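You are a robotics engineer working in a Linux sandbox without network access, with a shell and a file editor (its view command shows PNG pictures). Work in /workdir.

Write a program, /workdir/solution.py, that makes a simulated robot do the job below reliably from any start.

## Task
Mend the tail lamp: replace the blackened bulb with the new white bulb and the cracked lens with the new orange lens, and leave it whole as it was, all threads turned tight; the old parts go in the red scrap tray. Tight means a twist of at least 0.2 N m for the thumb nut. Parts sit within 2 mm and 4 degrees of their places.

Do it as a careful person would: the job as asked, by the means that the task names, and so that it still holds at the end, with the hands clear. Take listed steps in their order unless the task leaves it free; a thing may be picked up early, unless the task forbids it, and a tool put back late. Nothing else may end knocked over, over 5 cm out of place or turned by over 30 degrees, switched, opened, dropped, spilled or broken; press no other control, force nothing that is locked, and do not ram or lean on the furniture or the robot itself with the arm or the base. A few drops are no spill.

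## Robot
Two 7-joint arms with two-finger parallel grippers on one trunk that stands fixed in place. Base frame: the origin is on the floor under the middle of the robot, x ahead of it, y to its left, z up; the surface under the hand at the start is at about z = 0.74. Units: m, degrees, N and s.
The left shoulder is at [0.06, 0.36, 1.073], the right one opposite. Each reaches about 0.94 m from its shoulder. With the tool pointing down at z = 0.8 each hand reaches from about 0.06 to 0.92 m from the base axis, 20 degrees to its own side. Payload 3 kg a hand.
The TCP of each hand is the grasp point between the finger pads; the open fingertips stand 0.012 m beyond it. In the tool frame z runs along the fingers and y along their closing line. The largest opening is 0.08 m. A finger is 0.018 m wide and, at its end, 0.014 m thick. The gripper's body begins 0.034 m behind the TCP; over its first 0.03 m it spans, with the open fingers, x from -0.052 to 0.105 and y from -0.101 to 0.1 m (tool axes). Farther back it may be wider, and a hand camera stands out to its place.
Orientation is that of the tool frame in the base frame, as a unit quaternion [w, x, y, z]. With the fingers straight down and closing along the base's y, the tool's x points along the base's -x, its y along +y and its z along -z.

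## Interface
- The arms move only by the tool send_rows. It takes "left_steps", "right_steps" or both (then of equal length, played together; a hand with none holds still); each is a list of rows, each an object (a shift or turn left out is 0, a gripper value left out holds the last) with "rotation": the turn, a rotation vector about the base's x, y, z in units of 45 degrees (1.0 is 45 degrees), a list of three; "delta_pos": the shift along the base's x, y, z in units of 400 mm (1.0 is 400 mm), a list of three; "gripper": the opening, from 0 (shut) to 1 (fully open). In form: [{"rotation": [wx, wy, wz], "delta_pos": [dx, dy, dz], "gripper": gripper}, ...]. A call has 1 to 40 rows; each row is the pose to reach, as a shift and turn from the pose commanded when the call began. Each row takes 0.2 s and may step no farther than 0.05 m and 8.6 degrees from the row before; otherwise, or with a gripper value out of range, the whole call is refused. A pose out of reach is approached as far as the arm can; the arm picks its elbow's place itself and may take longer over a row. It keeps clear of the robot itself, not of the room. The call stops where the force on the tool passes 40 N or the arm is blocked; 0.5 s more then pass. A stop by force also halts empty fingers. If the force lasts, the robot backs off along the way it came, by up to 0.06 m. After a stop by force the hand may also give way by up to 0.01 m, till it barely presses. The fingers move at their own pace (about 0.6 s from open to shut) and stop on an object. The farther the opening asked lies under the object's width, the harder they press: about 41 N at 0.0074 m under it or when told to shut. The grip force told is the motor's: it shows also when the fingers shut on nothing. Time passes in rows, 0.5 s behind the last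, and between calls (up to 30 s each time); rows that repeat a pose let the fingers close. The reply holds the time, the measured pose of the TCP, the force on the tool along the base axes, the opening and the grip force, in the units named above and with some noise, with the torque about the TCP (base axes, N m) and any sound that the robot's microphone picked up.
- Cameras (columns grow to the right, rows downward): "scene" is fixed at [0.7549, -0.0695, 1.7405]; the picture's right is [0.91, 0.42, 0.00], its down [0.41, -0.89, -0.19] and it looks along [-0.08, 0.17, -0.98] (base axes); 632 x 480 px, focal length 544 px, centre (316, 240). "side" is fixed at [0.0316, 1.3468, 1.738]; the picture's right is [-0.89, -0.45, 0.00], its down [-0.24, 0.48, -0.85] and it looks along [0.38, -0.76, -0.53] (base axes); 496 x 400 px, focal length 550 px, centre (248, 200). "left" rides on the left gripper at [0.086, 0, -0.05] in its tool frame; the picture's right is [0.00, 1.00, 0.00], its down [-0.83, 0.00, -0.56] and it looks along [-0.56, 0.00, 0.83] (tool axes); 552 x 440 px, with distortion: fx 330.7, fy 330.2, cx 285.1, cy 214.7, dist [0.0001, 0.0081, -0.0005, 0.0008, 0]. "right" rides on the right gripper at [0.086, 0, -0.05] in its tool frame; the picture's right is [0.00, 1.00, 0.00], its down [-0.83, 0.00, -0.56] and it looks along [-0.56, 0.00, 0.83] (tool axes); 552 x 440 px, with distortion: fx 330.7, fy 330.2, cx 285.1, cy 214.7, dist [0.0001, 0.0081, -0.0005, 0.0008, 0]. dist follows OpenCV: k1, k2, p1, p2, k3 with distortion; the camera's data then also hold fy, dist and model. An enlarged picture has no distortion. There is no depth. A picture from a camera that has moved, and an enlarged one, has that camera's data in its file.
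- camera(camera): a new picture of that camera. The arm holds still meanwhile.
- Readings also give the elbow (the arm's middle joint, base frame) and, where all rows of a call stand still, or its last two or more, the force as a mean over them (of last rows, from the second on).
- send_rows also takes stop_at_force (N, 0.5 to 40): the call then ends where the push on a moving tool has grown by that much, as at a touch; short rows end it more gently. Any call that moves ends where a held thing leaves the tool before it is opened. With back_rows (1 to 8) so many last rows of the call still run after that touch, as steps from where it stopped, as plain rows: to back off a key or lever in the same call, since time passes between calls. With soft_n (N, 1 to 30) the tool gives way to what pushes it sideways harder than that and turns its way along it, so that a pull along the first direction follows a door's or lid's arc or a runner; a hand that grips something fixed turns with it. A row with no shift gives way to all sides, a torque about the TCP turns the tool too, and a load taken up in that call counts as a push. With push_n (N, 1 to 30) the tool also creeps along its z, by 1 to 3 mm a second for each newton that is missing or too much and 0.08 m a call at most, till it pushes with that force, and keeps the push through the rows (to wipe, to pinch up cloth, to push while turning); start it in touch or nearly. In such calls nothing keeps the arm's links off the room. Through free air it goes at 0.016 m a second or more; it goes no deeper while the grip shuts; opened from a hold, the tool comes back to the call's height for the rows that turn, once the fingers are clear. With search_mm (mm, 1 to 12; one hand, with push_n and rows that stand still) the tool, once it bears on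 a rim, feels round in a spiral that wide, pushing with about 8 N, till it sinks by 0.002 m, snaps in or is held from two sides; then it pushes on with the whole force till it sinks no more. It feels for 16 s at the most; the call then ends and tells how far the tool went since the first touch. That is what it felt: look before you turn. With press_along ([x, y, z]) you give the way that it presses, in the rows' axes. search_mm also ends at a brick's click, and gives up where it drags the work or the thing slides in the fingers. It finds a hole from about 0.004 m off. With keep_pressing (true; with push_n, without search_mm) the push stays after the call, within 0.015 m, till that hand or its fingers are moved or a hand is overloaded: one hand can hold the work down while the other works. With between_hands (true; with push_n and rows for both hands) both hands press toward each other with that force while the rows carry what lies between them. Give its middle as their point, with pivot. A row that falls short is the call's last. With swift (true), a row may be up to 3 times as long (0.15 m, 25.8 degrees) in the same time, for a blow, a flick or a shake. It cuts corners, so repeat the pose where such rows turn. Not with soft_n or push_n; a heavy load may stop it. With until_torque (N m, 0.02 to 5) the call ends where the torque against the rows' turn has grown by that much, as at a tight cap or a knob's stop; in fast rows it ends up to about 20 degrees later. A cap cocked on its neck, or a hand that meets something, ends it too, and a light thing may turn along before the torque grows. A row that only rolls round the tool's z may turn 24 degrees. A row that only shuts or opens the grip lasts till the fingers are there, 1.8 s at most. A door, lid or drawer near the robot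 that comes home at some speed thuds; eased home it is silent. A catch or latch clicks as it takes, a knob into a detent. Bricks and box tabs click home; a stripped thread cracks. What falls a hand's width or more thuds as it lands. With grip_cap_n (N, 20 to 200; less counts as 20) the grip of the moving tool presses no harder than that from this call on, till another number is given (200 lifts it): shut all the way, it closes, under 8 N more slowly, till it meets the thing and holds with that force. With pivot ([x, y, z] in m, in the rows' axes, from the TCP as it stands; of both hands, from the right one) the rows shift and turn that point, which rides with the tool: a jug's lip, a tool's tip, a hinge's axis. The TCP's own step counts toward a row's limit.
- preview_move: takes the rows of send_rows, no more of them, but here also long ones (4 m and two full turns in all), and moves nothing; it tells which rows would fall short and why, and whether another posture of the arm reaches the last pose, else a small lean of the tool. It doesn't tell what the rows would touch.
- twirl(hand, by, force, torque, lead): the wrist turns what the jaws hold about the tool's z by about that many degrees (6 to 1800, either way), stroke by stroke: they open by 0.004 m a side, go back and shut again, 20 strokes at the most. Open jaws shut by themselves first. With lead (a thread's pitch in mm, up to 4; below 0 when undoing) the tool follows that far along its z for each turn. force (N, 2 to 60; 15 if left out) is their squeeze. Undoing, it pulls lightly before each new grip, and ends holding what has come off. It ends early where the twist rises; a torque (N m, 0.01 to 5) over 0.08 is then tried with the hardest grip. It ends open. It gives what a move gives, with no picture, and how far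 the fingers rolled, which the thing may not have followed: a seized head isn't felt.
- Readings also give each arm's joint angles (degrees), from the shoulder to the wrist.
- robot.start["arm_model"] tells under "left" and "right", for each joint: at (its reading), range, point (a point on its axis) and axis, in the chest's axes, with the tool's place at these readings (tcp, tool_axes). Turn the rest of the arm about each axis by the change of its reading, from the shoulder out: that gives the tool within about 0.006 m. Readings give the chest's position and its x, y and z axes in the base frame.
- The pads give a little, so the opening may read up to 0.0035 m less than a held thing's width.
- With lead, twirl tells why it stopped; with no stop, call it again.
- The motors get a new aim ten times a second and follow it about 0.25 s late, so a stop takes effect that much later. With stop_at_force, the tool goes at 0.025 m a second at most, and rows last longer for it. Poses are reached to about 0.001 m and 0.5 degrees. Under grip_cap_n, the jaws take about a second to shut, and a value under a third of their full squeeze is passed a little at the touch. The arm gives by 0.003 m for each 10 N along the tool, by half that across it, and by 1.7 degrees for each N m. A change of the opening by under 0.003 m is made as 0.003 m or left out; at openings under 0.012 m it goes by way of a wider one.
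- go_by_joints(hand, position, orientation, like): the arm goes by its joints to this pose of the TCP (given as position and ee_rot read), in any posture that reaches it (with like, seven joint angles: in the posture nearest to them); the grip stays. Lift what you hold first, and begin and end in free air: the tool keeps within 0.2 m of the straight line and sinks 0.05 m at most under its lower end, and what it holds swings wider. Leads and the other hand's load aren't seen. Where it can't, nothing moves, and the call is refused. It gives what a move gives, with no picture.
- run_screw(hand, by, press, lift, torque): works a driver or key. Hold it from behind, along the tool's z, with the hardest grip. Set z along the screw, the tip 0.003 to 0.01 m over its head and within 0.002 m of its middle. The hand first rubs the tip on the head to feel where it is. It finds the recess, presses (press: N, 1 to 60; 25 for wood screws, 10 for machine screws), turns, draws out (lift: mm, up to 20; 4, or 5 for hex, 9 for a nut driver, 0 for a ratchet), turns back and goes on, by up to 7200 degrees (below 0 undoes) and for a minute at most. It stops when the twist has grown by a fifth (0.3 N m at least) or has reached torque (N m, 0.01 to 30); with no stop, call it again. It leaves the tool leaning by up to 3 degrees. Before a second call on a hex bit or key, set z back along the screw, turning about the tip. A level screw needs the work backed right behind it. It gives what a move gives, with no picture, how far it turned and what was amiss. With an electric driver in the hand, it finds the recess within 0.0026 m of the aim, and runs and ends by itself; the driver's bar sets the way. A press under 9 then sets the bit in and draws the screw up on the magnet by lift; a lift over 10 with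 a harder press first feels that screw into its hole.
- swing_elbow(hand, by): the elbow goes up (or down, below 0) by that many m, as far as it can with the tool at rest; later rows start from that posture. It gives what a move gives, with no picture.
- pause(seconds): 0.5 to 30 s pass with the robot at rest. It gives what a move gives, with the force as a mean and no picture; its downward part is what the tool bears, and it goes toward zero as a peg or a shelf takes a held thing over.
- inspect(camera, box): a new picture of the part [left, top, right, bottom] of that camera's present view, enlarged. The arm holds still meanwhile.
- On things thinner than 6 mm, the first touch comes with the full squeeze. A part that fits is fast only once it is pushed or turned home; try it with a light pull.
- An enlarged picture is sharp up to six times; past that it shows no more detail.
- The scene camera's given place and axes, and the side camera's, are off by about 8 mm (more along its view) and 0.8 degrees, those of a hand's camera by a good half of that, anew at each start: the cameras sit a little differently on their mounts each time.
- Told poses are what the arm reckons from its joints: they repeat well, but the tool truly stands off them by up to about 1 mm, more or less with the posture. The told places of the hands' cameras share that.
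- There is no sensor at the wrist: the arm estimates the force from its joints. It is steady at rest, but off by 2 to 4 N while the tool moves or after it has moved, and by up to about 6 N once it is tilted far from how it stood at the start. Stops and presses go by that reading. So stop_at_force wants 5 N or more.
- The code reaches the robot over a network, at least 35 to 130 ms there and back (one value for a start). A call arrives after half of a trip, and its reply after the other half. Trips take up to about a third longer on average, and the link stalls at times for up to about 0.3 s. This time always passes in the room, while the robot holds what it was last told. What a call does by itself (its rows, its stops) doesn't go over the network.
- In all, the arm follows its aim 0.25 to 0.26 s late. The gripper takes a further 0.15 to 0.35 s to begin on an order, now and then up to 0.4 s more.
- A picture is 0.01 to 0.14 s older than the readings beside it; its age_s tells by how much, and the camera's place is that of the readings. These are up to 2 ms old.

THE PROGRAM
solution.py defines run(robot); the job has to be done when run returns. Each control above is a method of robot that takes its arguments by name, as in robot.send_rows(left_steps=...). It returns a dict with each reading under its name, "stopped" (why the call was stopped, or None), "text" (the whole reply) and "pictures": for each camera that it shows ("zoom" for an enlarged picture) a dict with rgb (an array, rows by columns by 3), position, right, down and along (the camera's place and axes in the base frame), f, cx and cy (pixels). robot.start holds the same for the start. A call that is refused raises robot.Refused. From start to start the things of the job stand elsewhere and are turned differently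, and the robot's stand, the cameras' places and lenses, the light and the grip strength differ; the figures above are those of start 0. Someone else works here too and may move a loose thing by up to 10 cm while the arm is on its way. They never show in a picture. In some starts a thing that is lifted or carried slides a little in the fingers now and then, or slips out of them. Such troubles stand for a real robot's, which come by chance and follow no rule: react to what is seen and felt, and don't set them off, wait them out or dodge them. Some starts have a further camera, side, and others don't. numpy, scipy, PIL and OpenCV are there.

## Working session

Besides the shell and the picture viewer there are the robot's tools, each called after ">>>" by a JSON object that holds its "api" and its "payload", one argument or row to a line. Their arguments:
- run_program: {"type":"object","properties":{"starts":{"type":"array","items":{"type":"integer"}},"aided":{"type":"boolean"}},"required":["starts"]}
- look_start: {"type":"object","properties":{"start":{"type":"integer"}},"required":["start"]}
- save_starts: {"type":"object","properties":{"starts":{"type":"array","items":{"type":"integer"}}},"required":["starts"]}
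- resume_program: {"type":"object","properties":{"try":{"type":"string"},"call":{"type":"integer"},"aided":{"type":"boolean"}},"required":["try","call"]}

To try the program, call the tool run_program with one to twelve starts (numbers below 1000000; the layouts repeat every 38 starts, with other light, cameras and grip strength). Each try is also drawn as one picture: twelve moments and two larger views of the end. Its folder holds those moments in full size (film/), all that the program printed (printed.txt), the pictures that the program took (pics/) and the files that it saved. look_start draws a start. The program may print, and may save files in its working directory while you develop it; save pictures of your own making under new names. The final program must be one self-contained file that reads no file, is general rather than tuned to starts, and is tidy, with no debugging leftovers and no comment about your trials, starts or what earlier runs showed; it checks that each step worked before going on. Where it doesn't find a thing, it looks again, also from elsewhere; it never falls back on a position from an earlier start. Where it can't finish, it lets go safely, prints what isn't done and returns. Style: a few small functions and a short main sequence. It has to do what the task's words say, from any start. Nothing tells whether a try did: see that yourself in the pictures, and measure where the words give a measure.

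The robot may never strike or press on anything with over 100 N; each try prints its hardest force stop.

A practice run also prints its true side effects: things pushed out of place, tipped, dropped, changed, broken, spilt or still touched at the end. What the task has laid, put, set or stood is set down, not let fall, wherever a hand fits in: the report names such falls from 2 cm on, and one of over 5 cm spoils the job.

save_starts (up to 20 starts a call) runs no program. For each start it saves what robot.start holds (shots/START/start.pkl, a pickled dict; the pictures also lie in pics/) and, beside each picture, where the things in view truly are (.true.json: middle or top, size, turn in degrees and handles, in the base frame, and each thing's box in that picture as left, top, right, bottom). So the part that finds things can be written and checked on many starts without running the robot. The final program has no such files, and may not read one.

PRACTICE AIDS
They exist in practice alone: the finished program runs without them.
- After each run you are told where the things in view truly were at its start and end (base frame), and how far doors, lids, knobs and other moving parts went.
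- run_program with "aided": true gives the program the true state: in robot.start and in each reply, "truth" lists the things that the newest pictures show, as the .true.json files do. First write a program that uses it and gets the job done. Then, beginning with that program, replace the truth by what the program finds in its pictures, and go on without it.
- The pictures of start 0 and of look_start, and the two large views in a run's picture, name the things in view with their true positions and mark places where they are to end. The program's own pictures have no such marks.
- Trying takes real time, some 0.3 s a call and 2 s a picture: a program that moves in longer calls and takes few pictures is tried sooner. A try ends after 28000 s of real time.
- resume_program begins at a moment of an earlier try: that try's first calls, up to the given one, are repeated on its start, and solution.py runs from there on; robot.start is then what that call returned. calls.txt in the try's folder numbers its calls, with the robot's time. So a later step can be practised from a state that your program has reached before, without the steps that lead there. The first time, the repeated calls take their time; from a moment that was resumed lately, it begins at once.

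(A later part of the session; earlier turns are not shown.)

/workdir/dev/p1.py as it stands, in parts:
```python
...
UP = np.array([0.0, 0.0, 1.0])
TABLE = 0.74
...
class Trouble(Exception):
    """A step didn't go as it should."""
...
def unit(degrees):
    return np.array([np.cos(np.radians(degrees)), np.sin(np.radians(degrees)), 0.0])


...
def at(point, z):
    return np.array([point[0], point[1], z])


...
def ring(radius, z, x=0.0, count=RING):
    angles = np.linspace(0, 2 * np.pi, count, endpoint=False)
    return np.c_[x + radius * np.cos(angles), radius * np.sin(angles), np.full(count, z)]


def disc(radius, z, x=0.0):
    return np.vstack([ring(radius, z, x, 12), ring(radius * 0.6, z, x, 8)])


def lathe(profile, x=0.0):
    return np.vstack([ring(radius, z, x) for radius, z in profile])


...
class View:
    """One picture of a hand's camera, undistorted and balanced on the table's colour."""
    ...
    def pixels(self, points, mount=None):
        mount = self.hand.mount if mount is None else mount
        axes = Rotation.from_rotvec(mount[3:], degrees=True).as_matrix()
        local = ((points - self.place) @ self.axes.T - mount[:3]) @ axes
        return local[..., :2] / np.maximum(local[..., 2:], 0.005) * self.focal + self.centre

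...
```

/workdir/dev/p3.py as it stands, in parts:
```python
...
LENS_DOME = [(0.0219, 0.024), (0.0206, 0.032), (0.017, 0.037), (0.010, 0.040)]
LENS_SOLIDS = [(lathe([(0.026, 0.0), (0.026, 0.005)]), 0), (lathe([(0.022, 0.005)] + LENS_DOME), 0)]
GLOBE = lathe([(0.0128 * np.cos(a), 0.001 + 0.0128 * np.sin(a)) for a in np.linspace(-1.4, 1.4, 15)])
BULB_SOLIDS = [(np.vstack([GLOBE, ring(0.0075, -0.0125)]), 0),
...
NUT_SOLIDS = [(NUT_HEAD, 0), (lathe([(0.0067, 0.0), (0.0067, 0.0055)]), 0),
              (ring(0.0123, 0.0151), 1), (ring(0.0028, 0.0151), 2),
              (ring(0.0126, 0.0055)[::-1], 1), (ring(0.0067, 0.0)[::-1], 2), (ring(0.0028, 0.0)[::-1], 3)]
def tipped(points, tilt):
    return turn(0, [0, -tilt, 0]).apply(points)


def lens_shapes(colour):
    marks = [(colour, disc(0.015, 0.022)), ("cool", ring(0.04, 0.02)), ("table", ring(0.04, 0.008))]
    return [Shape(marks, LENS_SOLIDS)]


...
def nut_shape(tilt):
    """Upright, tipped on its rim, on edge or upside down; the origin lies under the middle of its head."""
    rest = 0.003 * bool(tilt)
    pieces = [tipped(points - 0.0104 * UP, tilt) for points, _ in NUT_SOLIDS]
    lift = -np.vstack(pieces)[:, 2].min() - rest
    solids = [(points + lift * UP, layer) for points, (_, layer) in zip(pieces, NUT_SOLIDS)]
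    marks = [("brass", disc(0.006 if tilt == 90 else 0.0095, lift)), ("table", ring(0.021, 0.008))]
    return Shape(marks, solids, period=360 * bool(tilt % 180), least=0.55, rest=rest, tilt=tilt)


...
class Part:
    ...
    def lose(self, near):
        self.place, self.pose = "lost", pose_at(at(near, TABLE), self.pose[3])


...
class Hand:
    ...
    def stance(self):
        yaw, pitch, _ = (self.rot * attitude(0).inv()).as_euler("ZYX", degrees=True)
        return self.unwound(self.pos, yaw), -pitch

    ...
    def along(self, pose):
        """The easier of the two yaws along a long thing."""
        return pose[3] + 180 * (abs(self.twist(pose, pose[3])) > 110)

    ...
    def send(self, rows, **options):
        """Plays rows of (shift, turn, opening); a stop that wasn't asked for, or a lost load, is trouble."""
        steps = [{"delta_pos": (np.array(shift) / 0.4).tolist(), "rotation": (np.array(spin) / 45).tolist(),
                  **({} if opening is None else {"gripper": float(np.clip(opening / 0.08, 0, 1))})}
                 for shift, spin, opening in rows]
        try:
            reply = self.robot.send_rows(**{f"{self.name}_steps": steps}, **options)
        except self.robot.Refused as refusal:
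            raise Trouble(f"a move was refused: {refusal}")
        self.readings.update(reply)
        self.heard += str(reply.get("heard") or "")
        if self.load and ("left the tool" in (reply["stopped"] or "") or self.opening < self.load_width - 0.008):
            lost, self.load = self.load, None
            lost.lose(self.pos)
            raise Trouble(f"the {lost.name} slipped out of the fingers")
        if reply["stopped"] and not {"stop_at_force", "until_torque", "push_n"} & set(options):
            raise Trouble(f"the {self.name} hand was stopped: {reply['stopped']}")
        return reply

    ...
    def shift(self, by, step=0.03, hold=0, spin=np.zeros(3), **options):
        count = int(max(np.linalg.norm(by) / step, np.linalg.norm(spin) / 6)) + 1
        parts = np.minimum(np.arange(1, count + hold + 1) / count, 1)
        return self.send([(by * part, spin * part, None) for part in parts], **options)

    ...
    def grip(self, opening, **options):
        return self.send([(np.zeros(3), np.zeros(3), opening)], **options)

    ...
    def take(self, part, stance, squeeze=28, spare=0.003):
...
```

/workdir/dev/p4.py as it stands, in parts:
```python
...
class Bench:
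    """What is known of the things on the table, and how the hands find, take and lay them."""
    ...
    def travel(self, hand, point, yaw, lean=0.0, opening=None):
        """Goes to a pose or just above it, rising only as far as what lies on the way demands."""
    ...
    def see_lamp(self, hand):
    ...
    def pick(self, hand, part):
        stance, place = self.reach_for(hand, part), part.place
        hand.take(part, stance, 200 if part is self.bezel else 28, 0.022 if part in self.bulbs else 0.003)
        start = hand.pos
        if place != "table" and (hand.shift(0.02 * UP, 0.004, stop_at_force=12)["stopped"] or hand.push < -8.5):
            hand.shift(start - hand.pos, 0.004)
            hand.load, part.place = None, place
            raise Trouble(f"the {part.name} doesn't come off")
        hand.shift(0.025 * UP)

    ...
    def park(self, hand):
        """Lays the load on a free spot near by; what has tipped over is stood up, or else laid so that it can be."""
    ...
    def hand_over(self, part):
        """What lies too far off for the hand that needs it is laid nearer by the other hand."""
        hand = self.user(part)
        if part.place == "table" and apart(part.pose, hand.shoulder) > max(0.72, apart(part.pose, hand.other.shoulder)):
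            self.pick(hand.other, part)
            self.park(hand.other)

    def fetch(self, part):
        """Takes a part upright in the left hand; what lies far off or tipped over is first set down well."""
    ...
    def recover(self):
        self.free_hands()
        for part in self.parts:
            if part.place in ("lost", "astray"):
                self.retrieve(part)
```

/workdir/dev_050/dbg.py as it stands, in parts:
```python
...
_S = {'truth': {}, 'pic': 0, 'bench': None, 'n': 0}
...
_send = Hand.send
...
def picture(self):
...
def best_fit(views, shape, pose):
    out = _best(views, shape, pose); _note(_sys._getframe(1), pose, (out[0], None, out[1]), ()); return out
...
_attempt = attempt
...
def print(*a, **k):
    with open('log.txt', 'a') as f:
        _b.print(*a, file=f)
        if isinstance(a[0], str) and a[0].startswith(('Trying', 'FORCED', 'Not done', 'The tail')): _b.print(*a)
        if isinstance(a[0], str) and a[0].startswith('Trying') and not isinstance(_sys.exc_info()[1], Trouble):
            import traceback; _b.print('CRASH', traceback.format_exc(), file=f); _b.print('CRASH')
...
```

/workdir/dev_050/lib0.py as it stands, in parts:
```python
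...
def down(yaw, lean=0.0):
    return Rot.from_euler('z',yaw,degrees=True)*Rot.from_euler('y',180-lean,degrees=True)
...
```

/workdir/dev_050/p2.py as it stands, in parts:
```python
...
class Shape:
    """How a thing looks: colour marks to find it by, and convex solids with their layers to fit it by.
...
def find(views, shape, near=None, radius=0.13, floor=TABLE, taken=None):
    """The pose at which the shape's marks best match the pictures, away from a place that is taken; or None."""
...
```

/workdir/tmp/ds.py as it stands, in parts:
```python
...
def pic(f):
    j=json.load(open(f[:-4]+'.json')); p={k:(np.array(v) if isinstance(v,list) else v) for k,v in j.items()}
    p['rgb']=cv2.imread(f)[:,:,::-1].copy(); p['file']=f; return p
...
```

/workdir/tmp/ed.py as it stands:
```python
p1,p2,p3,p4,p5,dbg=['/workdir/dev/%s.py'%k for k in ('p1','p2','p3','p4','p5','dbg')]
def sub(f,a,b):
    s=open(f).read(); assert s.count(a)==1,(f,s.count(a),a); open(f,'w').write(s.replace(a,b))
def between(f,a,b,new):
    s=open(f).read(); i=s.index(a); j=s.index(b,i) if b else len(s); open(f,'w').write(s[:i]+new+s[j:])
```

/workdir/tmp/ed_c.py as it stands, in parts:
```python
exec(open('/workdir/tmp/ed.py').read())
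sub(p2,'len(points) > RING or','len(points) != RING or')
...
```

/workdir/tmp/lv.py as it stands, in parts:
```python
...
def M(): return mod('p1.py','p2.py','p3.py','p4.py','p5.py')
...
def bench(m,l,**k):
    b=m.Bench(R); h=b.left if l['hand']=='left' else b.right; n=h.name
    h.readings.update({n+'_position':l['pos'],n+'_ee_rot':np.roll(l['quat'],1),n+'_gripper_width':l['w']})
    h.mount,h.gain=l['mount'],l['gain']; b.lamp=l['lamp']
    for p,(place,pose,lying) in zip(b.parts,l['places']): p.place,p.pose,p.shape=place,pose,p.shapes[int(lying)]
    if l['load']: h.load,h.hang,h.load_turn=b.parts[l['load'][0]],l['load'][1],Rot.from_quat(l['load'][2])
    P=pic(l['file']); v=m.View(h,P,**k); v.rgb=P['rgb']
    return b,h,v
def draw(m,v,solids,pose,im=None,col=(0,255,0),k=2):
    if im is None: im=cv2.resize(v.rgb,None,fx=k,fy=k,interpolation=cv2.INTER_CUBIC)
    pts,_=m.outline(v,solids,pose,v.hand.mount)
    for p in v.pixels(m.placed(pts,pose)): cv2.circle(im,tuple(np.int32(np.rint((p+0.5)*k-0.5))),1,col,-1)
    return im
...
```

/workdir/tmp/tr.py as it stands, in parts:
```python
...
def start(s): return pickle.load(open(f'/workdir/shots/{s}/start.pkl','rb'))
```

View /workdir/tmp/s.png

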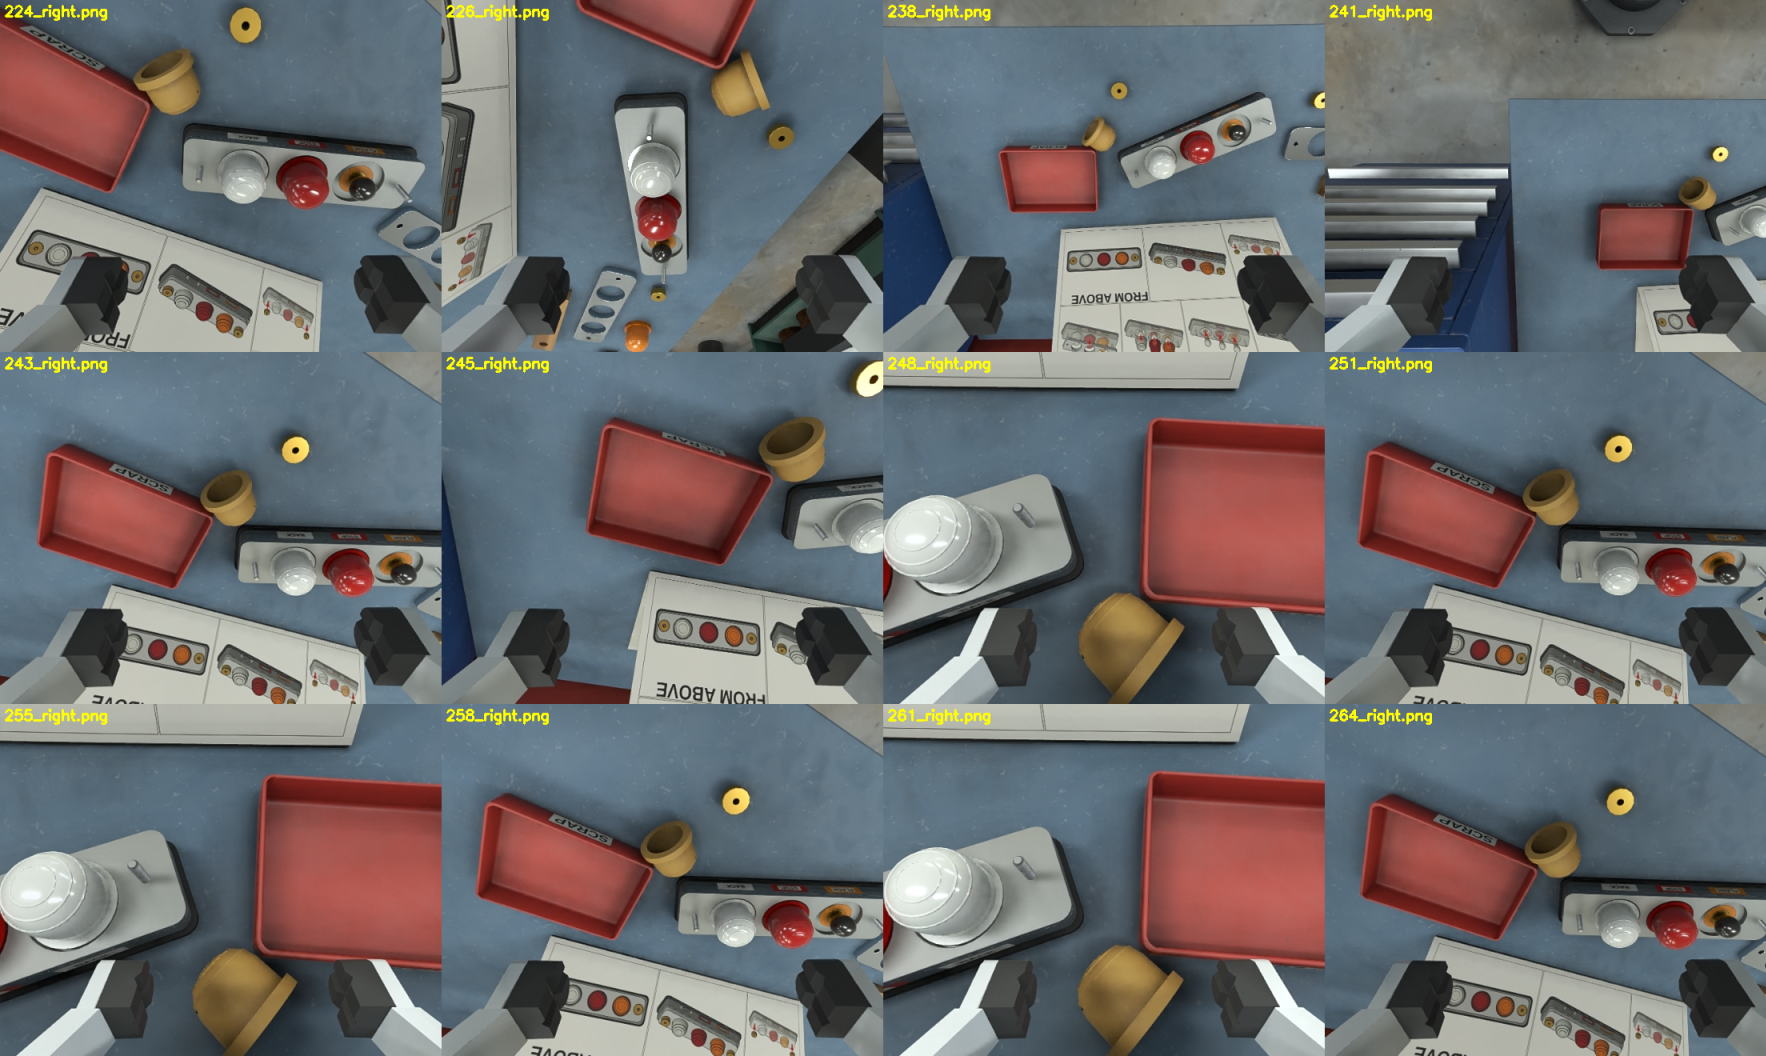

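```bash
cd /workdir && for s in 3011 3008; do echo $s; ls runs/053_start$s/pics/*.png | awk -F/ '{print $NF}' | tr '\n' ' ' | sed 's/.png//g'; echo; awk '{printf "%s:%s:%s ", $1, $2, substr($4,1,3)}' runs/053_start$s/calls.txt | tr ' ' '\n' | sed -n '245,345p' | tr '\n' ' '; echo; done; cat runs/053_start3011/pics/$(ls runs/053_start3011/pics | grep json | tail -1)
```

```text
3011
000_left 000_right 000_scene 000_side 006_left 008_left 010_left 016_right 018_right 021_right 023_right 026_right 028_right 037_left 039_left 042_left 044_left 047_left 049_left 060_left 062_left 064_left 105_left 107_left 141_left 143_left 161_right 164_right 166_right 182_right 186_left 188_left 217_right 219_right 221_right 235_right 240_left 242_left 257_left 272_left 282_left 308_left 310_left 319_left 321_left 323_left 331_left 349_left 351_left 359_left 366_left 368_left 376_left 448_left 451_left 460_left 542_left 544_left 555_left 
245:554.7:sen 246:555.5:sen 247:556.3:sen 248:558.7:sen 249:559.5:sen 250:560.3:sen 251:561.0:sen 252:562.5:sen 253:563.3:sen 254:564.0:sen 255:564.8:sen 256:565.6:sen 257:568.6:sen 258:569.6:sen 259:570.6:sen 260:571.6:sen 261:572.5:sen 262:573.5:sen 263:574.5:sen 264:575.3:sen 265:576.5:sen 266:577.4:sen 267:578.8:sen 268:578.9:cam 269:580.8:sen 270:580.9:cam 271:581.7:sen 272:584.2:sen 273:585.0:sen 274:586.4:sen 275:587.2:sen 276:588.2:sen 277:589.4:sen 278:591.2:sen 279:591.2:cam 280:593.9:sen 281:594.0:cam 282:595.9:sen 283:596.0:cam 284:596.8:sen 285:599.3:sen 286:600.3:sen 287:602.4:sen 288:603.2:sen 289:605.0:sen 290:605.0:cam 291:606.1:sen 292:606.9:sen 293:607.6:sen 294:608.4:sen 295:610.7:sen 296:611.5:sen 297:613.6:sen 298:614.8:sen 299:615.8:sen 300:618.9:sen 301:619.7:sen 302:620.5:sen 303:621.3:sen 304:622.1:sen 305:624.7:sen 306:625.7:sen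 307:626.9:sen 308:627.0:cam 309:629.9:sen 310:629.9:cam 311:630.8:sen 312:633.2:sen 313:634.0:sen 314:635.7:sen 315:636.6:sen 316:640.0:sen 317:640.1:cam 318:641.6:sen 319:642.7:sen 320:646.6:sen 321:647.8:sen 322:648.8:sen 323:650.2:sen 324:650.3:cam 325:652.4:sen 326:652.4:cam 327:653.7:sen 328:654.5:sen 329:657.0:sen 330:657.8:sen 331:659.8:sen 332:660.5:sen 333:662.1:sen 334:662.2:cam 335:663.4:sen 336:664.2:sen 337:665.4:sen 338:666.2:sen 339:667.0:sen 340:667.8:sen 341:670.0:sen 342:671.5:sen 343:673.3:sen 344:674.1:sen 345:674.9:sen 
3008
000_left 000_right 000_scene 000_side 004_left 007_left 009_left 014_right 017_right 020_right 022_right 025_right 027_right 035_left 037_left 040_left 042_left 045_left 047_left 060_left 062_left 065_left 103_left 105_left 141_left 143_left 162_right 164_right 166_right 184_right 188_left 190_left 217_right 219_right 221_right 237_right 242_left 245_left 262_left 275_left 284_left 306_left 308_left 322_left 324_left 326_left 328_left 330_left 336_left 351_left 353_left 362_left 380_left 382_left 391_left 466_left 468_left 476_left 540_left 542_left 553_left 
245:547.6:sen 246:549.7:sen 247:549.8:cam 248:551.0:sen 249:551.7:sen 250:552.5:sen 251:553.3:sen 252:555.7:sen 253:556.5:sen 254:557.2:sen 255:558.0:sen 256:560.8:sen 257:561.8:sen 258:562.8:sen 259:563.7:sen 260:564.6:sen 261:565.6:sen 262:566.5:sen 263:567.5:sen 264:568.3:sen 265:570.3:sen 266:571.2:sen 267:572.8:sen 268:572.8:cam 269:575.7:sen 270:575.7:cam 271:576.5:sen 272:577.2:sen 273:579.6:sen 274:580.4:sen 275:582.1:sen 276:583.2:sen 277:583.7:sen 278:584.9:sen 279:585.6:sen 280:586.7:sen 281:587.7:sen 282:591.2:sen 283:591.3:cam 284:594.9:sen 285:595.0:cam 286:597.8:sen 287:597.9:cam 288:601.5:sen 289:601.5:cam 290:605.2:sen 291:605.2:cam 292:607.7:sen 293:608.4:sen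 294:610.2:sen 295:611.1:sen 296:613.4:sen 297:613.5:cam 298:614.6:sen 299:616.8:sen 300:617.5:sen 301:618.2:sen 302:619.0:sen 303:621.2:sen 304:622.1:sen 305:623.0:sen 306:626.8:sen 307:627.5:sen 308:630.2:sen 309:631.1:sen 310:632.3:sen 311:632.3:cam 312:635.7:sen 313:635.8:cam 314:636.5:sen 315:637.3:sen 316:638.0:sen 317:640.5:sen 318:641.2:sen 319:642.9:sen 320:643.6:sen 321:647.2:sen 322:647.2:cam 323:648.6:sen 324:649.4:sen 325:650.1:sen 326:650.8:sen 327:652.0:sen 328:652.7:sen 329:653.5:sen 330:655.5:sen 331:660.4:sen 332:665.4:sen 333:670.3:sen 334:675.2:sen 335:678.0:sen 336:678.9:sen 337:680.0:sen 338:681.4:sen 339:681.4:cam 340:683.5:sen 341:683.5:cam 342:684.8:sen 343:685.5:sen 344:686.3:sen 345:688.8:sen 
{"position": [0.6219, 0.2791, 0.9706], "right": [0.9932, 0.1159, -0.0026], "down": [0.0975, -0.823, 0.5596], "along": [0.0627, -0.5562, -0.8287], "f": 330.7, "cx": 285.1, "cy": 214.7, "fy": 330.2, "dist": [0.0001, 0.0081, -0.0005, 0.0008, 0], "model": "radial", "age_s": 0.035}
```

```bash
cd /workdir && cat > tmp/probe.py <<'E'
import numpy as np
def show(tag, r):
    print(tag, r['time'], r['left_position'], r['left_ee_rot'], 'F', r['left_force'], 'T', r['left_ft_torque'], 'w', r['left_gripper_width'], 'g', r['left_grip_force'], r.get('stopped'), r.get('heard'))
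def run(robot):
    show('start', robot.start); print(robot.start.get('text'))
    r = robot.camera(camera='left'); print([t for t in r.get('truth') or [] if 'orange' in t['name']])
    for k in range(4):
        show('pause', robot.pause(seconds=0.5))
    r = robot.camera(camera='left'); print([t for t in r.get('truth') or [] if 'orange' in t['name']])
E
cp tmp/probe.py solution.py
```

```text
(no output)
```

>>> {"api": "resume_program", "payload": {
  "try": "053_start3011",
  "call": 275,
  "aided": true
}}

```text
start 3011: the program ran to its end; ended at 592 s after 6 calls; force stops 1, the hardest at 40 N; side effects: lamp lens orange is still touched; picture: runs/054_start3011/film.png
truly, at the start (base frame, m): tail lamp body middle [0.639, 0.144, 0.766], turned -83.0 degrees; orange lens middle [0.492, 0.248, 0.76], turned -142.0 degrees; red lens middle [0.639, 0.144, 0.782], turned -83.0 degrees; white lens middle [0.647, 0.082, 0.782], turned -83.0 degrees; chrome bezel middle [0.639, 0.144, 0.773], turned -83.0 degrees; white bulb middle [0.753, 0.231, 0.751], turned 73.0 degrees; thumb nut middle [0.625, 0.249, 0.786], turned -83.0 degrees; thumb nut middle [0.652, 0.039, 0.786], turned -83.0 degrees; cracked lens middle [0.631, 0.205, 0.782], turned -83.0 degrees; red scrap tray inside top [0.67, -0.155, 0.744], turned -90.0 degrees; red scrap tray middle [0.67, -0.155, 0.755], turned -90.0 degrees; drilled block middle [0.69, 0.435, 0.749], turned -90.0 degrees
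truly, at the end (base frame, m): tail lamp body middle [0.612, 0.115, 0.766], turned -82.0 degrees; orange lens middle [0.492, 0.248, 0.76], turned -142.0 degrees; red lens middle [0.612, 0.115, 0.782], turned -82.0 degrees; white lens middle [0.62, 0.054, 0.782], turned -82.0 degrees; chrome bezel middle [0.585, 0.476, 0.745], turned -83.0 degrees; white bulb middle [0.603, 0.177, 0.768], turned 179.0 degrees; thumb nut middle [0.586, 0.31, 0.747], turned -75.0 degrees; thumb nut middle [0.526, -0.095, 0.747], turned -74.0 degrees; blackened bulb middle [0.66, -0.109, 0.766], turned -89.0 degrees; cracked lens middle [0.671, -0.17, 0.764], turned 0.0 degrees; red scrap tray inside top [0.67, -0.155, 0.744], turned -90.0 degrees; drilled block middle [0.69, 0.435, 0.749], turned -90.0 degrees; tail lamp leaflet middle [0.931, 0.195, 0.873], turned -92.0 degrees; red scrap tray middle [0.67, -0.155, 0.755], turned -90.0 degrees
start 587.2 [0.4924, 0.2475, 0.7649] [0.001, 0.442, 0.897, -0.004] F [-1.6, 1.1, 1.1] T [-0.22, -0.05, -0.2] w 0.0438 g 11.1 None None
time: 587.2
left_position: [0.4924, 0.2475, 0.7649]
left_ee_rot: [0.001, 0.442, 0.897, -0.004]
left_force: [-1.6, 1.1, 1.1]
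left_mean force: [-1.73, 1.12, 1.08]
left_ft_torque: [-0.22, -0.05, -0.2]
left_gripper_width: 0.0438
left_grip_force: 11.1
left_joint angles: [10.9, 23.2, 2.8, 145.1, -3.0, 11.8, -35.9]
left_elbow: [0.2561, 0.3181, 1.3309]
right_position: [0.4005, -0.4198, 1.0404]
right_ee_rot: [-0.004, -0.001, 1.0, -0.001]
right_force: [1.5, 1.2, 1.5]
right_mean force: [1.65, 1.19, 1.66]
right_ft_torque: [-0.04, 0.01, -0.23]
right_gripper_width: 0.08
right_grip_force: 0.1
right_joint angles: [-7.1, -34.4, -2.7, 156.2, -2.0, 58.7, -8.3]
right_elbow: [-0.05, -0.35, 1.38]
right joints allow a turn about the tool's z of: [180.0, -250.0]
chest position: [0.0001, 0.0001, 1.0729]
chest axes: [[1.0, 0.0, 0.0], [0.0, 1.0, 0.0], [0.0, 0.0, 1.0]]
stops so far: 1, the hardest at 40 N
[{'name': 'orange lens', 'centre': [0.492, 0.248, 0.76], 'size': [0.052, 0.052, 0.04], 'yaw': -142.0, 'tilt': 0, 'foot_top_z': [0.74, 0.78]}]
pause 588.4 [0.4924, 0.2475, 0.7649] [0.001, 0.442, 0.897, -0.004] F [-1.6, 1.1, 1.0] T [-0.21, -0.06, -0.2] w 0.0438 g 11.7 None None
pause 589.4 [0.4924, 0.2475, 0.7649] [0.001, 0.442, 0.897, -0.004] F [-1.7, 1.1, 1.0] T [-0.23, -0.06, -0.21] w 0.0438 g 11.8 None None
pause 590.5 [0.4924, 0.2475, 0.7649] [0.001, 0.442, 0.897, -0.004] F [-1.8, 1.1, 0.9] T [-0.23, -0.07, -0.21] w 0.0438 g 11.7 None None
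pause 591.6 [0.4924, 0.2475, 0.7649] [0.001, 0.442, 0.897, -0.004] F [-1.6, 1.1, 1.0] T [-0.23, -0.06, -0.2] w 0.0438 g 11.4 None None
[{'name': 'orange lens', 'centre': [0.492, 0.248, 0.76], 'size': [0.052, 0.052, 0.04], 'yaw': -142.0, 'tilt': 0, 'foot_top_z': [0.74, 0.78]}]
```

>>> {"api": "resume_program", "payload": {
  "try": "053_start3008",
  "call": 276,
  "aided": true
}}

```text
start 3008: the program ran to its end; ended at 588 s after 6 calls; force stops 1, the hardest at 40 N; side effects: lamp lens orange is still touched; picture: runs/055_start3008/film.png
truly, at the start (base frame, m): tail lamp body middle [0.764, 0.05, 0.766], turned -129.0 degrees; orange lens middle [0.686, 0.327, 0.76], turned -125.0 degrees; red lens middle [0.764, 0.05, 0.782], turned -129.0 degrees; white lens middle [0.725, 0.002, 0.782], turned -129.0 degrees; chrome bezel middle [0.764, 0.05, 0.773], turned -129.0 degrees; white bulb middle [0.64, 0.228, 0.751], turned -173.0 degrees; thumb nut middle [0.83, 0.133, 0.786], turned -129.0 degrees; thumb nut middle [0.697, -0.032, 0.786], turned -129.0 degrees; cracked lens middle [0.803, 0.099, 0.782], turned -129.0 degrees; red scrap tray inside top [0.77, -0.205, 0.744], turned -90.0 degrees; red scrap tray middle [0.77, -0.205, 0.755], turned -90.0 degrees; drilled block middle [0.79, 0.385, 0.749], turned -90.0 degrees
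truly, at the end (base frame, m): tail lamp body middle [0.674, -0.009, 0.766], turned -114.0 degrees; orange lens middle [0.686, 0.326, 0.76], turned -126.0 degrees; red lens middle [0.674, -0.008, 0.782], turned -114.0 degrees; white lens middle [0.649, -0.065, 0.782], turned -114.0 degrees; chrome bezel middle [0.631, 0.418, 0.745], turned -115.0 degrees; white bulb middle [0.699, 0.048, 0.768], turned -127.0 degrees; thumb nut middle [0.72, 0.191, 0.747], turned -117.0 degrees; thumb nut middle [0.615, 0.13, 0.747], turned -32.0 degrees; blackened bulb middle [0.778, -0.16, 0.766], turned -93.0 degrees; cracked lens middle [0.77, -0.219, 0.764], turned 0.0 degrees; red scrap tray inside top [0.77, -0.205, 0.744], turned -90.0 degrees; drilled block middle [0.79, 0.385, 0.749], turned -90.0 degrees
start 583.2 [0.6845, 0.325, 0.79] [-0.002, 0.841, 0.542, 0.0] F [-3.1, -0.4, -0.8] T [-0.01, -0.35, -0.08] w 0.0376 g 0.1 stopped in row 1 (left hand): the held thing left the tool; the commanded pose is now the measured one None
time: 583.2
left_position: [0.6845, 0.325, 0.79]
left_ee_rot: [-0.002, 0.841, 0.542, 0.0]
left_force: [-3.1, -0.4, -0.8]
left_ft_torque: [-0.01, -0.35, -0.08]
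left_gripper_width: 0.0376
left_grip_force: 0.1
left_joint angles: [-26.8, 43.5, 31.1, 107.3, -34.8, 39.1, -89.2]
left_elbow: [0.3191, 0.4429, 1.254]
right_position: [0.4003, -0.4197, 1.0401]
right_ee_rot: [0.0, 0.001, 1.0, -0.003]
right_force: [1.0, 0.6, -0.4]
right_ft_torque: [0.07, 0.21, -0.01]
right_gripper_width: 0.0801
right_grip_force: 0.1
right_joint angles: [-4.0, -34.9, -5.8, 156.6, -4.2, 58.2, -6.4]
right_elbow: [-0.0539, -0.36, 1.379]
left joints allow a turn about the tool's z of: [130.0, -260.0]
chest position: [-0.0, 0.0003, 1.073]
chest axes: [[1.0, 0.0, 0.0], [0.0, 1.0, -0.0001], [0.0, 0.0001, 1.0]]
stopped in row 1 (left hand): the held thing left the tool; the commanded pose is now the measured one
[{'name': 'orange lens', 'centre': [0.687, 0.325, 0.76], 'size': [0.052, 0.052, 0.04], 'yaw': -127.0, 'tilt': 0, 'foot_top_z': [0.74, 0.78]}]
pause 584.7 [0.6848, 0.3255, 0.7926] [-0.002, 0.841, 0.542, 0.002] F [-1.3, -0.6, 0.3] T [0.12, -0.19, -0.07] w 0.0071 g 0.1 stopped (left hand): the force on the tool passed its limit at 40 N (the readings are from after the stop); the commanded pose is now the measured one None
pause 585.7 [0.6848, 0.3254, 0.7926] [-0.003, 0.841, 0.541, 0.002] F [-1.4, -0.6, -0.3] T [0.13, -0.18, -0.12] w 0.0071 g 0.0 None None
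pause 586.7 [0.6848, 0.3254, 0.7926] [-0.003, 0.841, 0.541, 0.002] F [-1.3, -0.6, -0.4] T [0.13, -0.18, -0.11] w 0.0071 g 0.1 None None
pause 587.8 [0.6848, 0.3254, 0.7926] [-0.003, 0.841, 0.541, 0.002] F [-1.3, -0.6, -0.4] T [0.12, -0.18, -0.09] w 0.0071 g 0.2 None None
[{'name': 'orange lens', 'centre': [0.686, 0.326, 0.76], 'size': [0.052, 0.052, 0.04], 'yaw': -126.0, 'tilt': 0, 'foot_top_z': [0.74, 0.78]}]
```

```bash
cd /workdir && cp -r dev dev_053 && python3 - <<'E'
exec(open('/workdir/tmp/ed.py').read())
sub(p3,'''LENS_SOLIDS = [(lathe([(0.026, 0.0), (0.026, 0.005)]), 0), (lathe([(0.022, 0.005)] + LENS_DOME), 0)]
''','''LENS_SOLIDS = [(lathe([(0.026, 0.0), (0.026, 0.005)]), 0), (lathe([(0.022, 0.005)] + LENS_DOME), 0),
               (ring(0.0195, 0.0)[::-1], 1)]
''')
sub(p3,'''def lens_shapes(colour):
    marks = [(colour, disc(0.015, 0.022)), ("cool", ring(0.04, 0.02)), ("table", ring(0.04, 0.008))]
    return [Shape(marks, LENS_SOLIDS)]
''','''def toppled(solids, middle, tilt, rest=0.0):
    """Solids tipped over and set on the table, under a point of their axis; and how high that point lies."""
    pieces = [tipped(points - middle * UP, tilt) for points, _ in solids]
    lift = -np.vstack(pieces)[:, 2].min() - rest
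    return [(points + lift * UP, layer) for points, (_, layer) in zip(pieces, solids)], lift


def lens_shapes(colour):
    """Upright, on its side and upside down."""
    marks = [(colour, disc(0.015, 0.022)), ("cool", ring(0.04, 0.02)), ("table", ring(0.04, 0.008))]
    return [Shape(marks, toppled(LENS_SOLIDS, 0.021, tilt)[0], period=360 * bool(tilt % 180), tilt=tilt)
            for tilt in (0, 101, 180)]
''')
sub(p3,'''    pieces = [tipped(points - 0.0104 * UP, tilt) for points, _ in NUT_SOLIDS]
    lift = -np.vstack(pieces)[:, 2].min() - rest
    solids = [(points + lift * UP, layer) for points, (_, layer) in zip(pieces, NUT_SOLIDS)]
''','''    solids, lift = toppled(NUT_SOLIDS, 0.0104, tilt, rest)
''')
sub(p3,'''            lost.lose(self.pos)
            raise Trouble(f"the {lost.name} slipped''','''            lost.lose(self.pos)
            with suppress(Trouble):
                self.grip(self.load_width + 0.016)
            raise Trouble(f"the {lost.name} slipped''')
sub(p4,'''        hand.take(part, stance, 200 if part is self.bezel else 28, 0.022 if part in self.bulbs else 0.003)
''','''        spare = 0.022 if part in self.bulbs else 0.01 if part.lying else 0.003
        hand.take(part, stance, 200 if part is self.bezel else 28, spare)
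''')
E
cat > tmp/t_lens.py <<'E'
import sys,re,time; sys.path.insert(0,'tmp')
from lv import *
m=M()
b=m.Bench(R); h=b.right; ims=[]
for n in (224,226,238,241,243,245,248,255):
    P=pic('runs/053_start3002/pics/%d_right.png'%n)
    ax=np.array([P['right'],P['down'],P['along']]); cam=np.array([[0,1,0],[-0.83,0,-0.56],[-0.56,0,0.83]])
    rot=Rot.from_matrix(ax.T@cam); pos=np.array(P['position'])-rot.apply([0.086,0,-0.05])
    h.readings.update(right_position=pos,right_ee_rot=np.roll(rot.as_quat(),1),right_gripper_width=0.08 if n<248 else 0.062)
    h.mount=np.full(6,1e-9)
    v=m.View(h,P); v.rgb=P['rgb']; out=[]
    for sh in b.old_lens.shapes:
        t0=time.time(); r=m.find([v],sh,np.array([0.63,-0.03,0.74]),0.13)
        out.append(None if r is None else m.best_fit([v],sh,r)); print(n,sh.tilt,out[-1],'%.1f'%(time.time()-t0))
    if out[1]:
        im=draw(m,v,b.old_lens.shapes[1].solids,out[1][0],k=3); c=np.int32(v.pixels(out[1][0][:3]+0.02*m.UP)*3)
        im=np.pad(im,((300,300),(300,300),(0,0))); ims.append(im[c[1]+80:c[1]+520,c[0]+80:c[0]+520])
while len(ims)%4: ims.append(ims[0]*0)
cv2.imwrite('tmp/s.png',np.vstack([np.hstack(ims[k:k+4]) for k in range(0,len(ims),4)])[...,::-1])
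E
python3 tmp/t_lens.py
```

```text
224 0 (array([ 0.6337, -0.0683,  0.74  ,  0.    ,  0.    ,  0.    ]), np.float64(0.49056603773584906)) 0.1
224 101 (array([  0.6332,  -0.0676,   0.74  , 228.5054,   0.    ,   0.    ]), np.float64(0.6421052631578947)) 0.1
224 180 (array([ 0.631 , -0.0678,  0.74  ,  0.    ,  0.    ,  0.    ]), np.float64(0.29896907216494845)) 0.1
226 0 (array([ 0.6295, -0.0734,  0.74  ,  0.    ,  0.    ,  0.    ]), np.float64(0.37735849056603776)) 0.1
226 101 (array([  0.6377,  -0.0746,   0.74  , 232.1228,   0.    ,   0.    ]), np.float64(0.68)) 0.1
226 180 (array([ 0.6377, -0.0744,  0.74  ,  0.    ,  0.    ,  0.    ]), np.float64(0.26732673267326734)) 0.1
238 0 (array([ 0.6319, -0.065 ,  0.74  ,  0.    ,  0.    ,  0.    ]), np.float64(0.6363636363636364)) 0.1
238 101 (array([  0.6329,  -0.0633,   0.74  , 230.7485,   0.    ,   0.    ]), np.float64(0.8780487804878049)) 0.1
238 180 (array([ 0.6318, -0.0652,  0.74  ,  0.    ,  0.    ,  0.    ]), np.float64(0.43478260869565216)) 0.1
241 0 (array([ 0.6337, -0.058 ,  0.74  ,  0.    ,  0.    ,  0.    ]), np.float64(0.8275862068965517)) 0.0
241 101 (array([  0.6328,  -0.0586,   0.74  , 232.0632,   0.    ,   0.    ]), np.float64(0.9230769230769231)) 0.1
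241 180 (array([ 0.6308, -0.0679,  0.74  ,  0.    ,  0.    ,  0.    ]), np.float64(0.49056603773584906)) 0.1
243 0 (array([ 0.6348, -0.0656,  0.74  ,  0.    ,  0.    ,  0.    ]), np.float64(0.46808510638297873)) 0.1
243 101 (array([  0.6325,  -0.065 ,   0.74  , 232.2172,   0.    ,   0.    ]), np.float64(0.7738095238095238)) 0.1
243 180 (array([ 0.628 , -0.0718,  0.74  ,  0.    ,  0.    ,  0.    ]), np.float64(0.36046511627906974)) 0.1
245 0 (array([ 0.6312, -0.0612,  0.74  ,  0.    ,  0.    ,  0.    ]), np.float64(0.5892857142857143)) 0.1
245 101 (array([  0.6304,  -0.0627,   0.74  , 231.6522,   0.    ,   0.    ]), np.float64(0.7623762376237624)) 0.1
245 180 (array([ 0.6299, -0.0649,  0.74  ,  0.    ,  0.    ,  0.    ]), np.float64(0.3269230769230769)) 0.1
248 0 (array([ 0.6392, -0.0729,  0.74  ,  0.    ,  0.    ,  0.    ]), np.float64(0.47058823529411764)) 0.1
248 101 (array([  0.6371,  -0.0718,   0.74  , 232.4014,   0.    ,   0.    ]), np.float64(0.5)) 0.1
248 180 (array([ 0.6373, -0.0747,  0.74  ,  0.    ,  0.    ,  0.    ]), np.float64(0.22093023255813954)) 0.1
255 0 (array([ 0.6391, -0.0724,  0.74  ,  0.    ,  0.    ,  0.    ]), np.float64(0.46153846153846156)) 0.1
255 101 (array([  0.637 ,  -0.0714,   0.74  , 232.4628,   0.    ,   0.    ]), np.float64(0.5)) 0.1
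255 180 (array([ 0.6375, -0.0675,  0.74  ,  0.    ,  0.    ,  0.    ]), np.float64(0.17857142857142858)) 0.1
```

View /workdir/tmp/s.png

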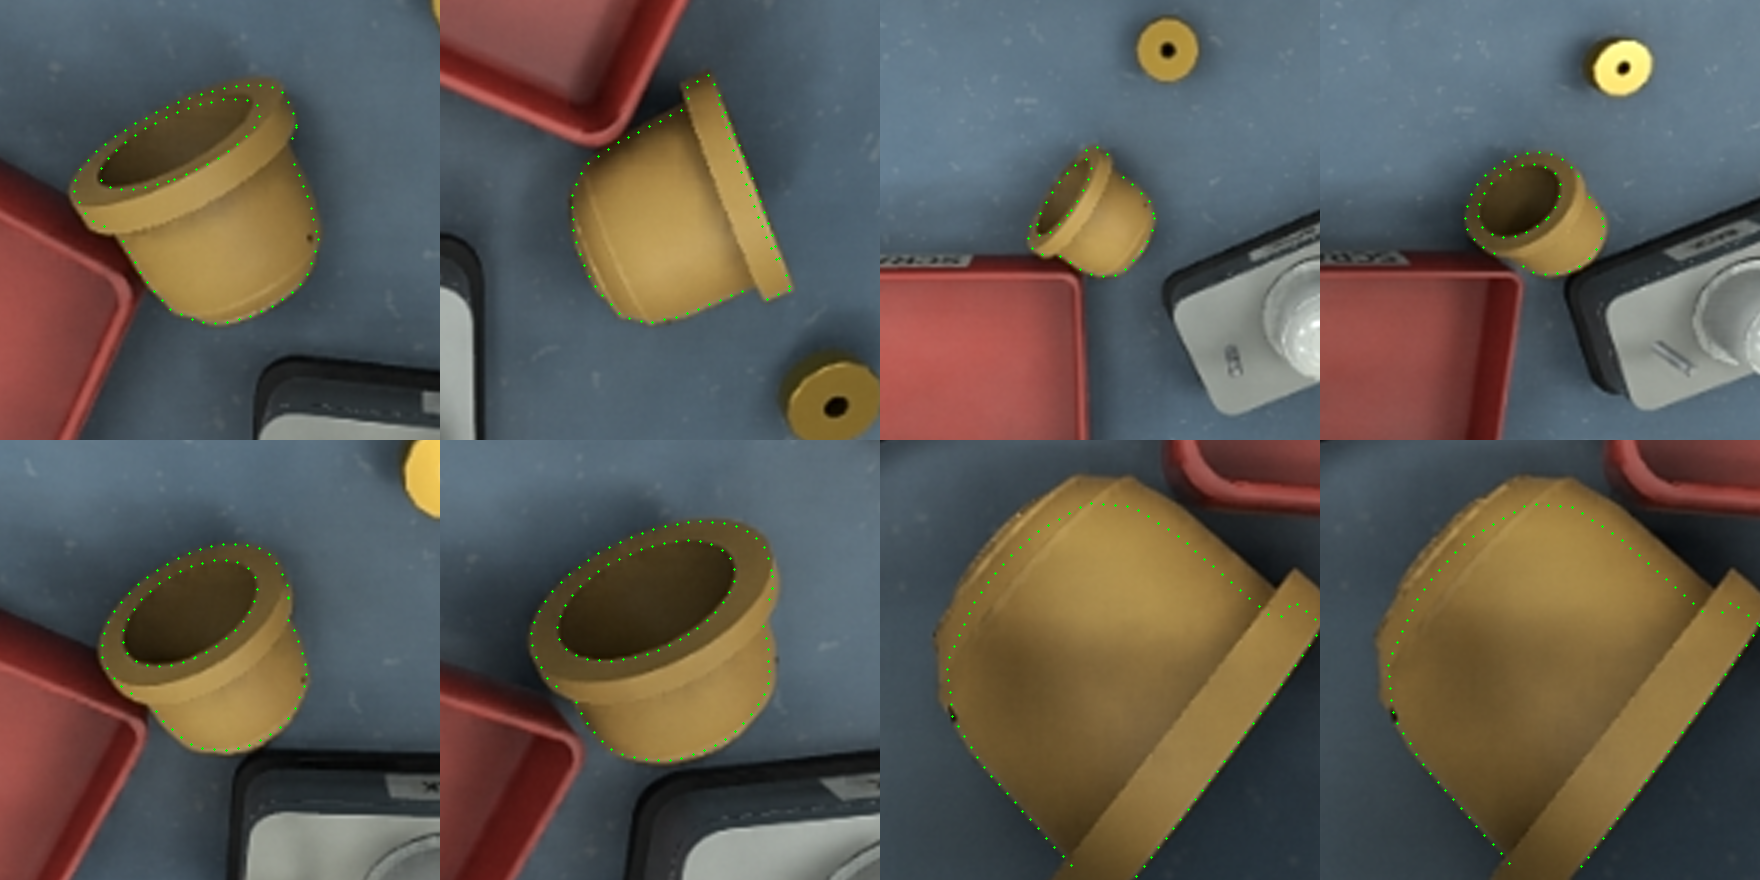

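```bash
cd /workdir && python3 - <<'E'
exec(open('/workdir/tmp/ed.py').read())
sub(p3,"for tilt in (0, 101, 180)]","for tilt in (0, 97, 180)]")
E
python3 tmp/t_lens.py | grep " 97 "
cat > dev/x6.py <<'E'

_scrap, _fit_lens = scrap, fit_lens
def _drop(bench, hand, part, rng, tn):
    yaw = hand.along(bench.lamp)
    side = rng.uniform(0.022, 0.042) * (1 if unit(yaw + 90)[0] > 0 else -1) * (1 if bench.lamp[0] < 0.62 or rng.random() < 0.4 else -1)
    point = bench.lamp[:3] + side * unit(yaw + 90) + rng.uniform(-0.1, 0.1) * unit(yaw)
    bench.travel(hand, at(point, TABLE + 0.1), yaw, hand.stance[1])
    _send(hand, [(np.zeros(3), np.zeros(3), 0.07)] * 4); hand.load = None; part.lose(hand.pos)
    hand.shift(0.05 * UP); hand.shift(0.05 * UP); hand.picture()
    t = _S['truth'].get(tn)
    print('FORCED', tn, round(side, 3), t['centre'], t['tilt'], '#%d' % _S['n'])
def scrap(bench, part):
    if part is bench.old_lens and not _S.get('did'):
        _S['did'] = 1
        rng = np.random.default_rng(int(abs(bench.lamp[0]) * 1e6) % 9973)
        for cycle in range(3):
            def carry(bench):
                bench.see_lamp(bench.right); bench.hand_over(part); bench.pick(bench.right, part)
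            if not _attempt(bench, 'fetch the old lens', carry): break
            _drop(bench, bench.right, part, rng, 'cracked lens')
            if not _attempt(bench, 'recover the old lens', lambda b: b.recover()): break
            if part.place == 'tray' or (part.lying and cycle): break
        _attempt(bench, 'really scrap', _scrap, part)
        lens = bench.new_lens
        for cycle in range(4):
            def carry(bench):
                bench.see_lamp(bench.left); bench.fetch(lens)
            if not _attempt(bench, 'fetch the new lens', carry): break
            if cycle == 3:
                bench.park(bench.left); break
            _drop(bench, bench.left, lens, rng, 'orange lens')
            if not _attempt(bench, 'recover the new lens', lambda b: b.recover()): break
        _S['last'] = 0
        return
    _scrap(bench, part)
E
sed -n '/^for _name in/,$p' dev/x4.py >> dev/x6.py; ./mk.sh dev/dbg.py dev/x6.py
```

```text
224 97 (array([  0.6327,  -0.0676,   0.74  , 230.2596,   0.    ,   0.    ]), np.float64(0.5851063829787234)) 0.1
226 97 (array([  0.6385,  -0.0748,   0.74  , 231.6179,   0.    ,   0.    ]), np.float64(0.9193548387096774)) 0.1
238 97 (array([  0.6331,  -0.0628,   0.74  , 230.4513,   0.    ,   0.    ]), np.float64(0.775)) 0.1
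241 97 (array([  0.6327,  -0.0589,   0.74  , 232.3171,   0.    ,   0.    ]), np.float64(0.9019607843137255)) 0.1
243 97 (array([  0.6327,  -0.0651,   0.74  , 230.9519,   0.    ,   0.    ]), np.float64(0.7349397590361446)) 0.1
245 97 (array([  0.6302,  -0.0626,   0.74  , 232.5801,   0.    ,   0.    ]), np.float64(0.7)) 0.1
248 97 (array([  0.6386,  -0.0705,   0.74  , 231.596 ,   0.    ,   0.    ]), np.float64(0.6483516483516484)) 0.1
255 97 (array([  0.6385,  -0.0701,   0.74  , 231.57  ,   0.    ,   0.    ]), np.float64(0.625)) 0.1
1713 solution.py
```

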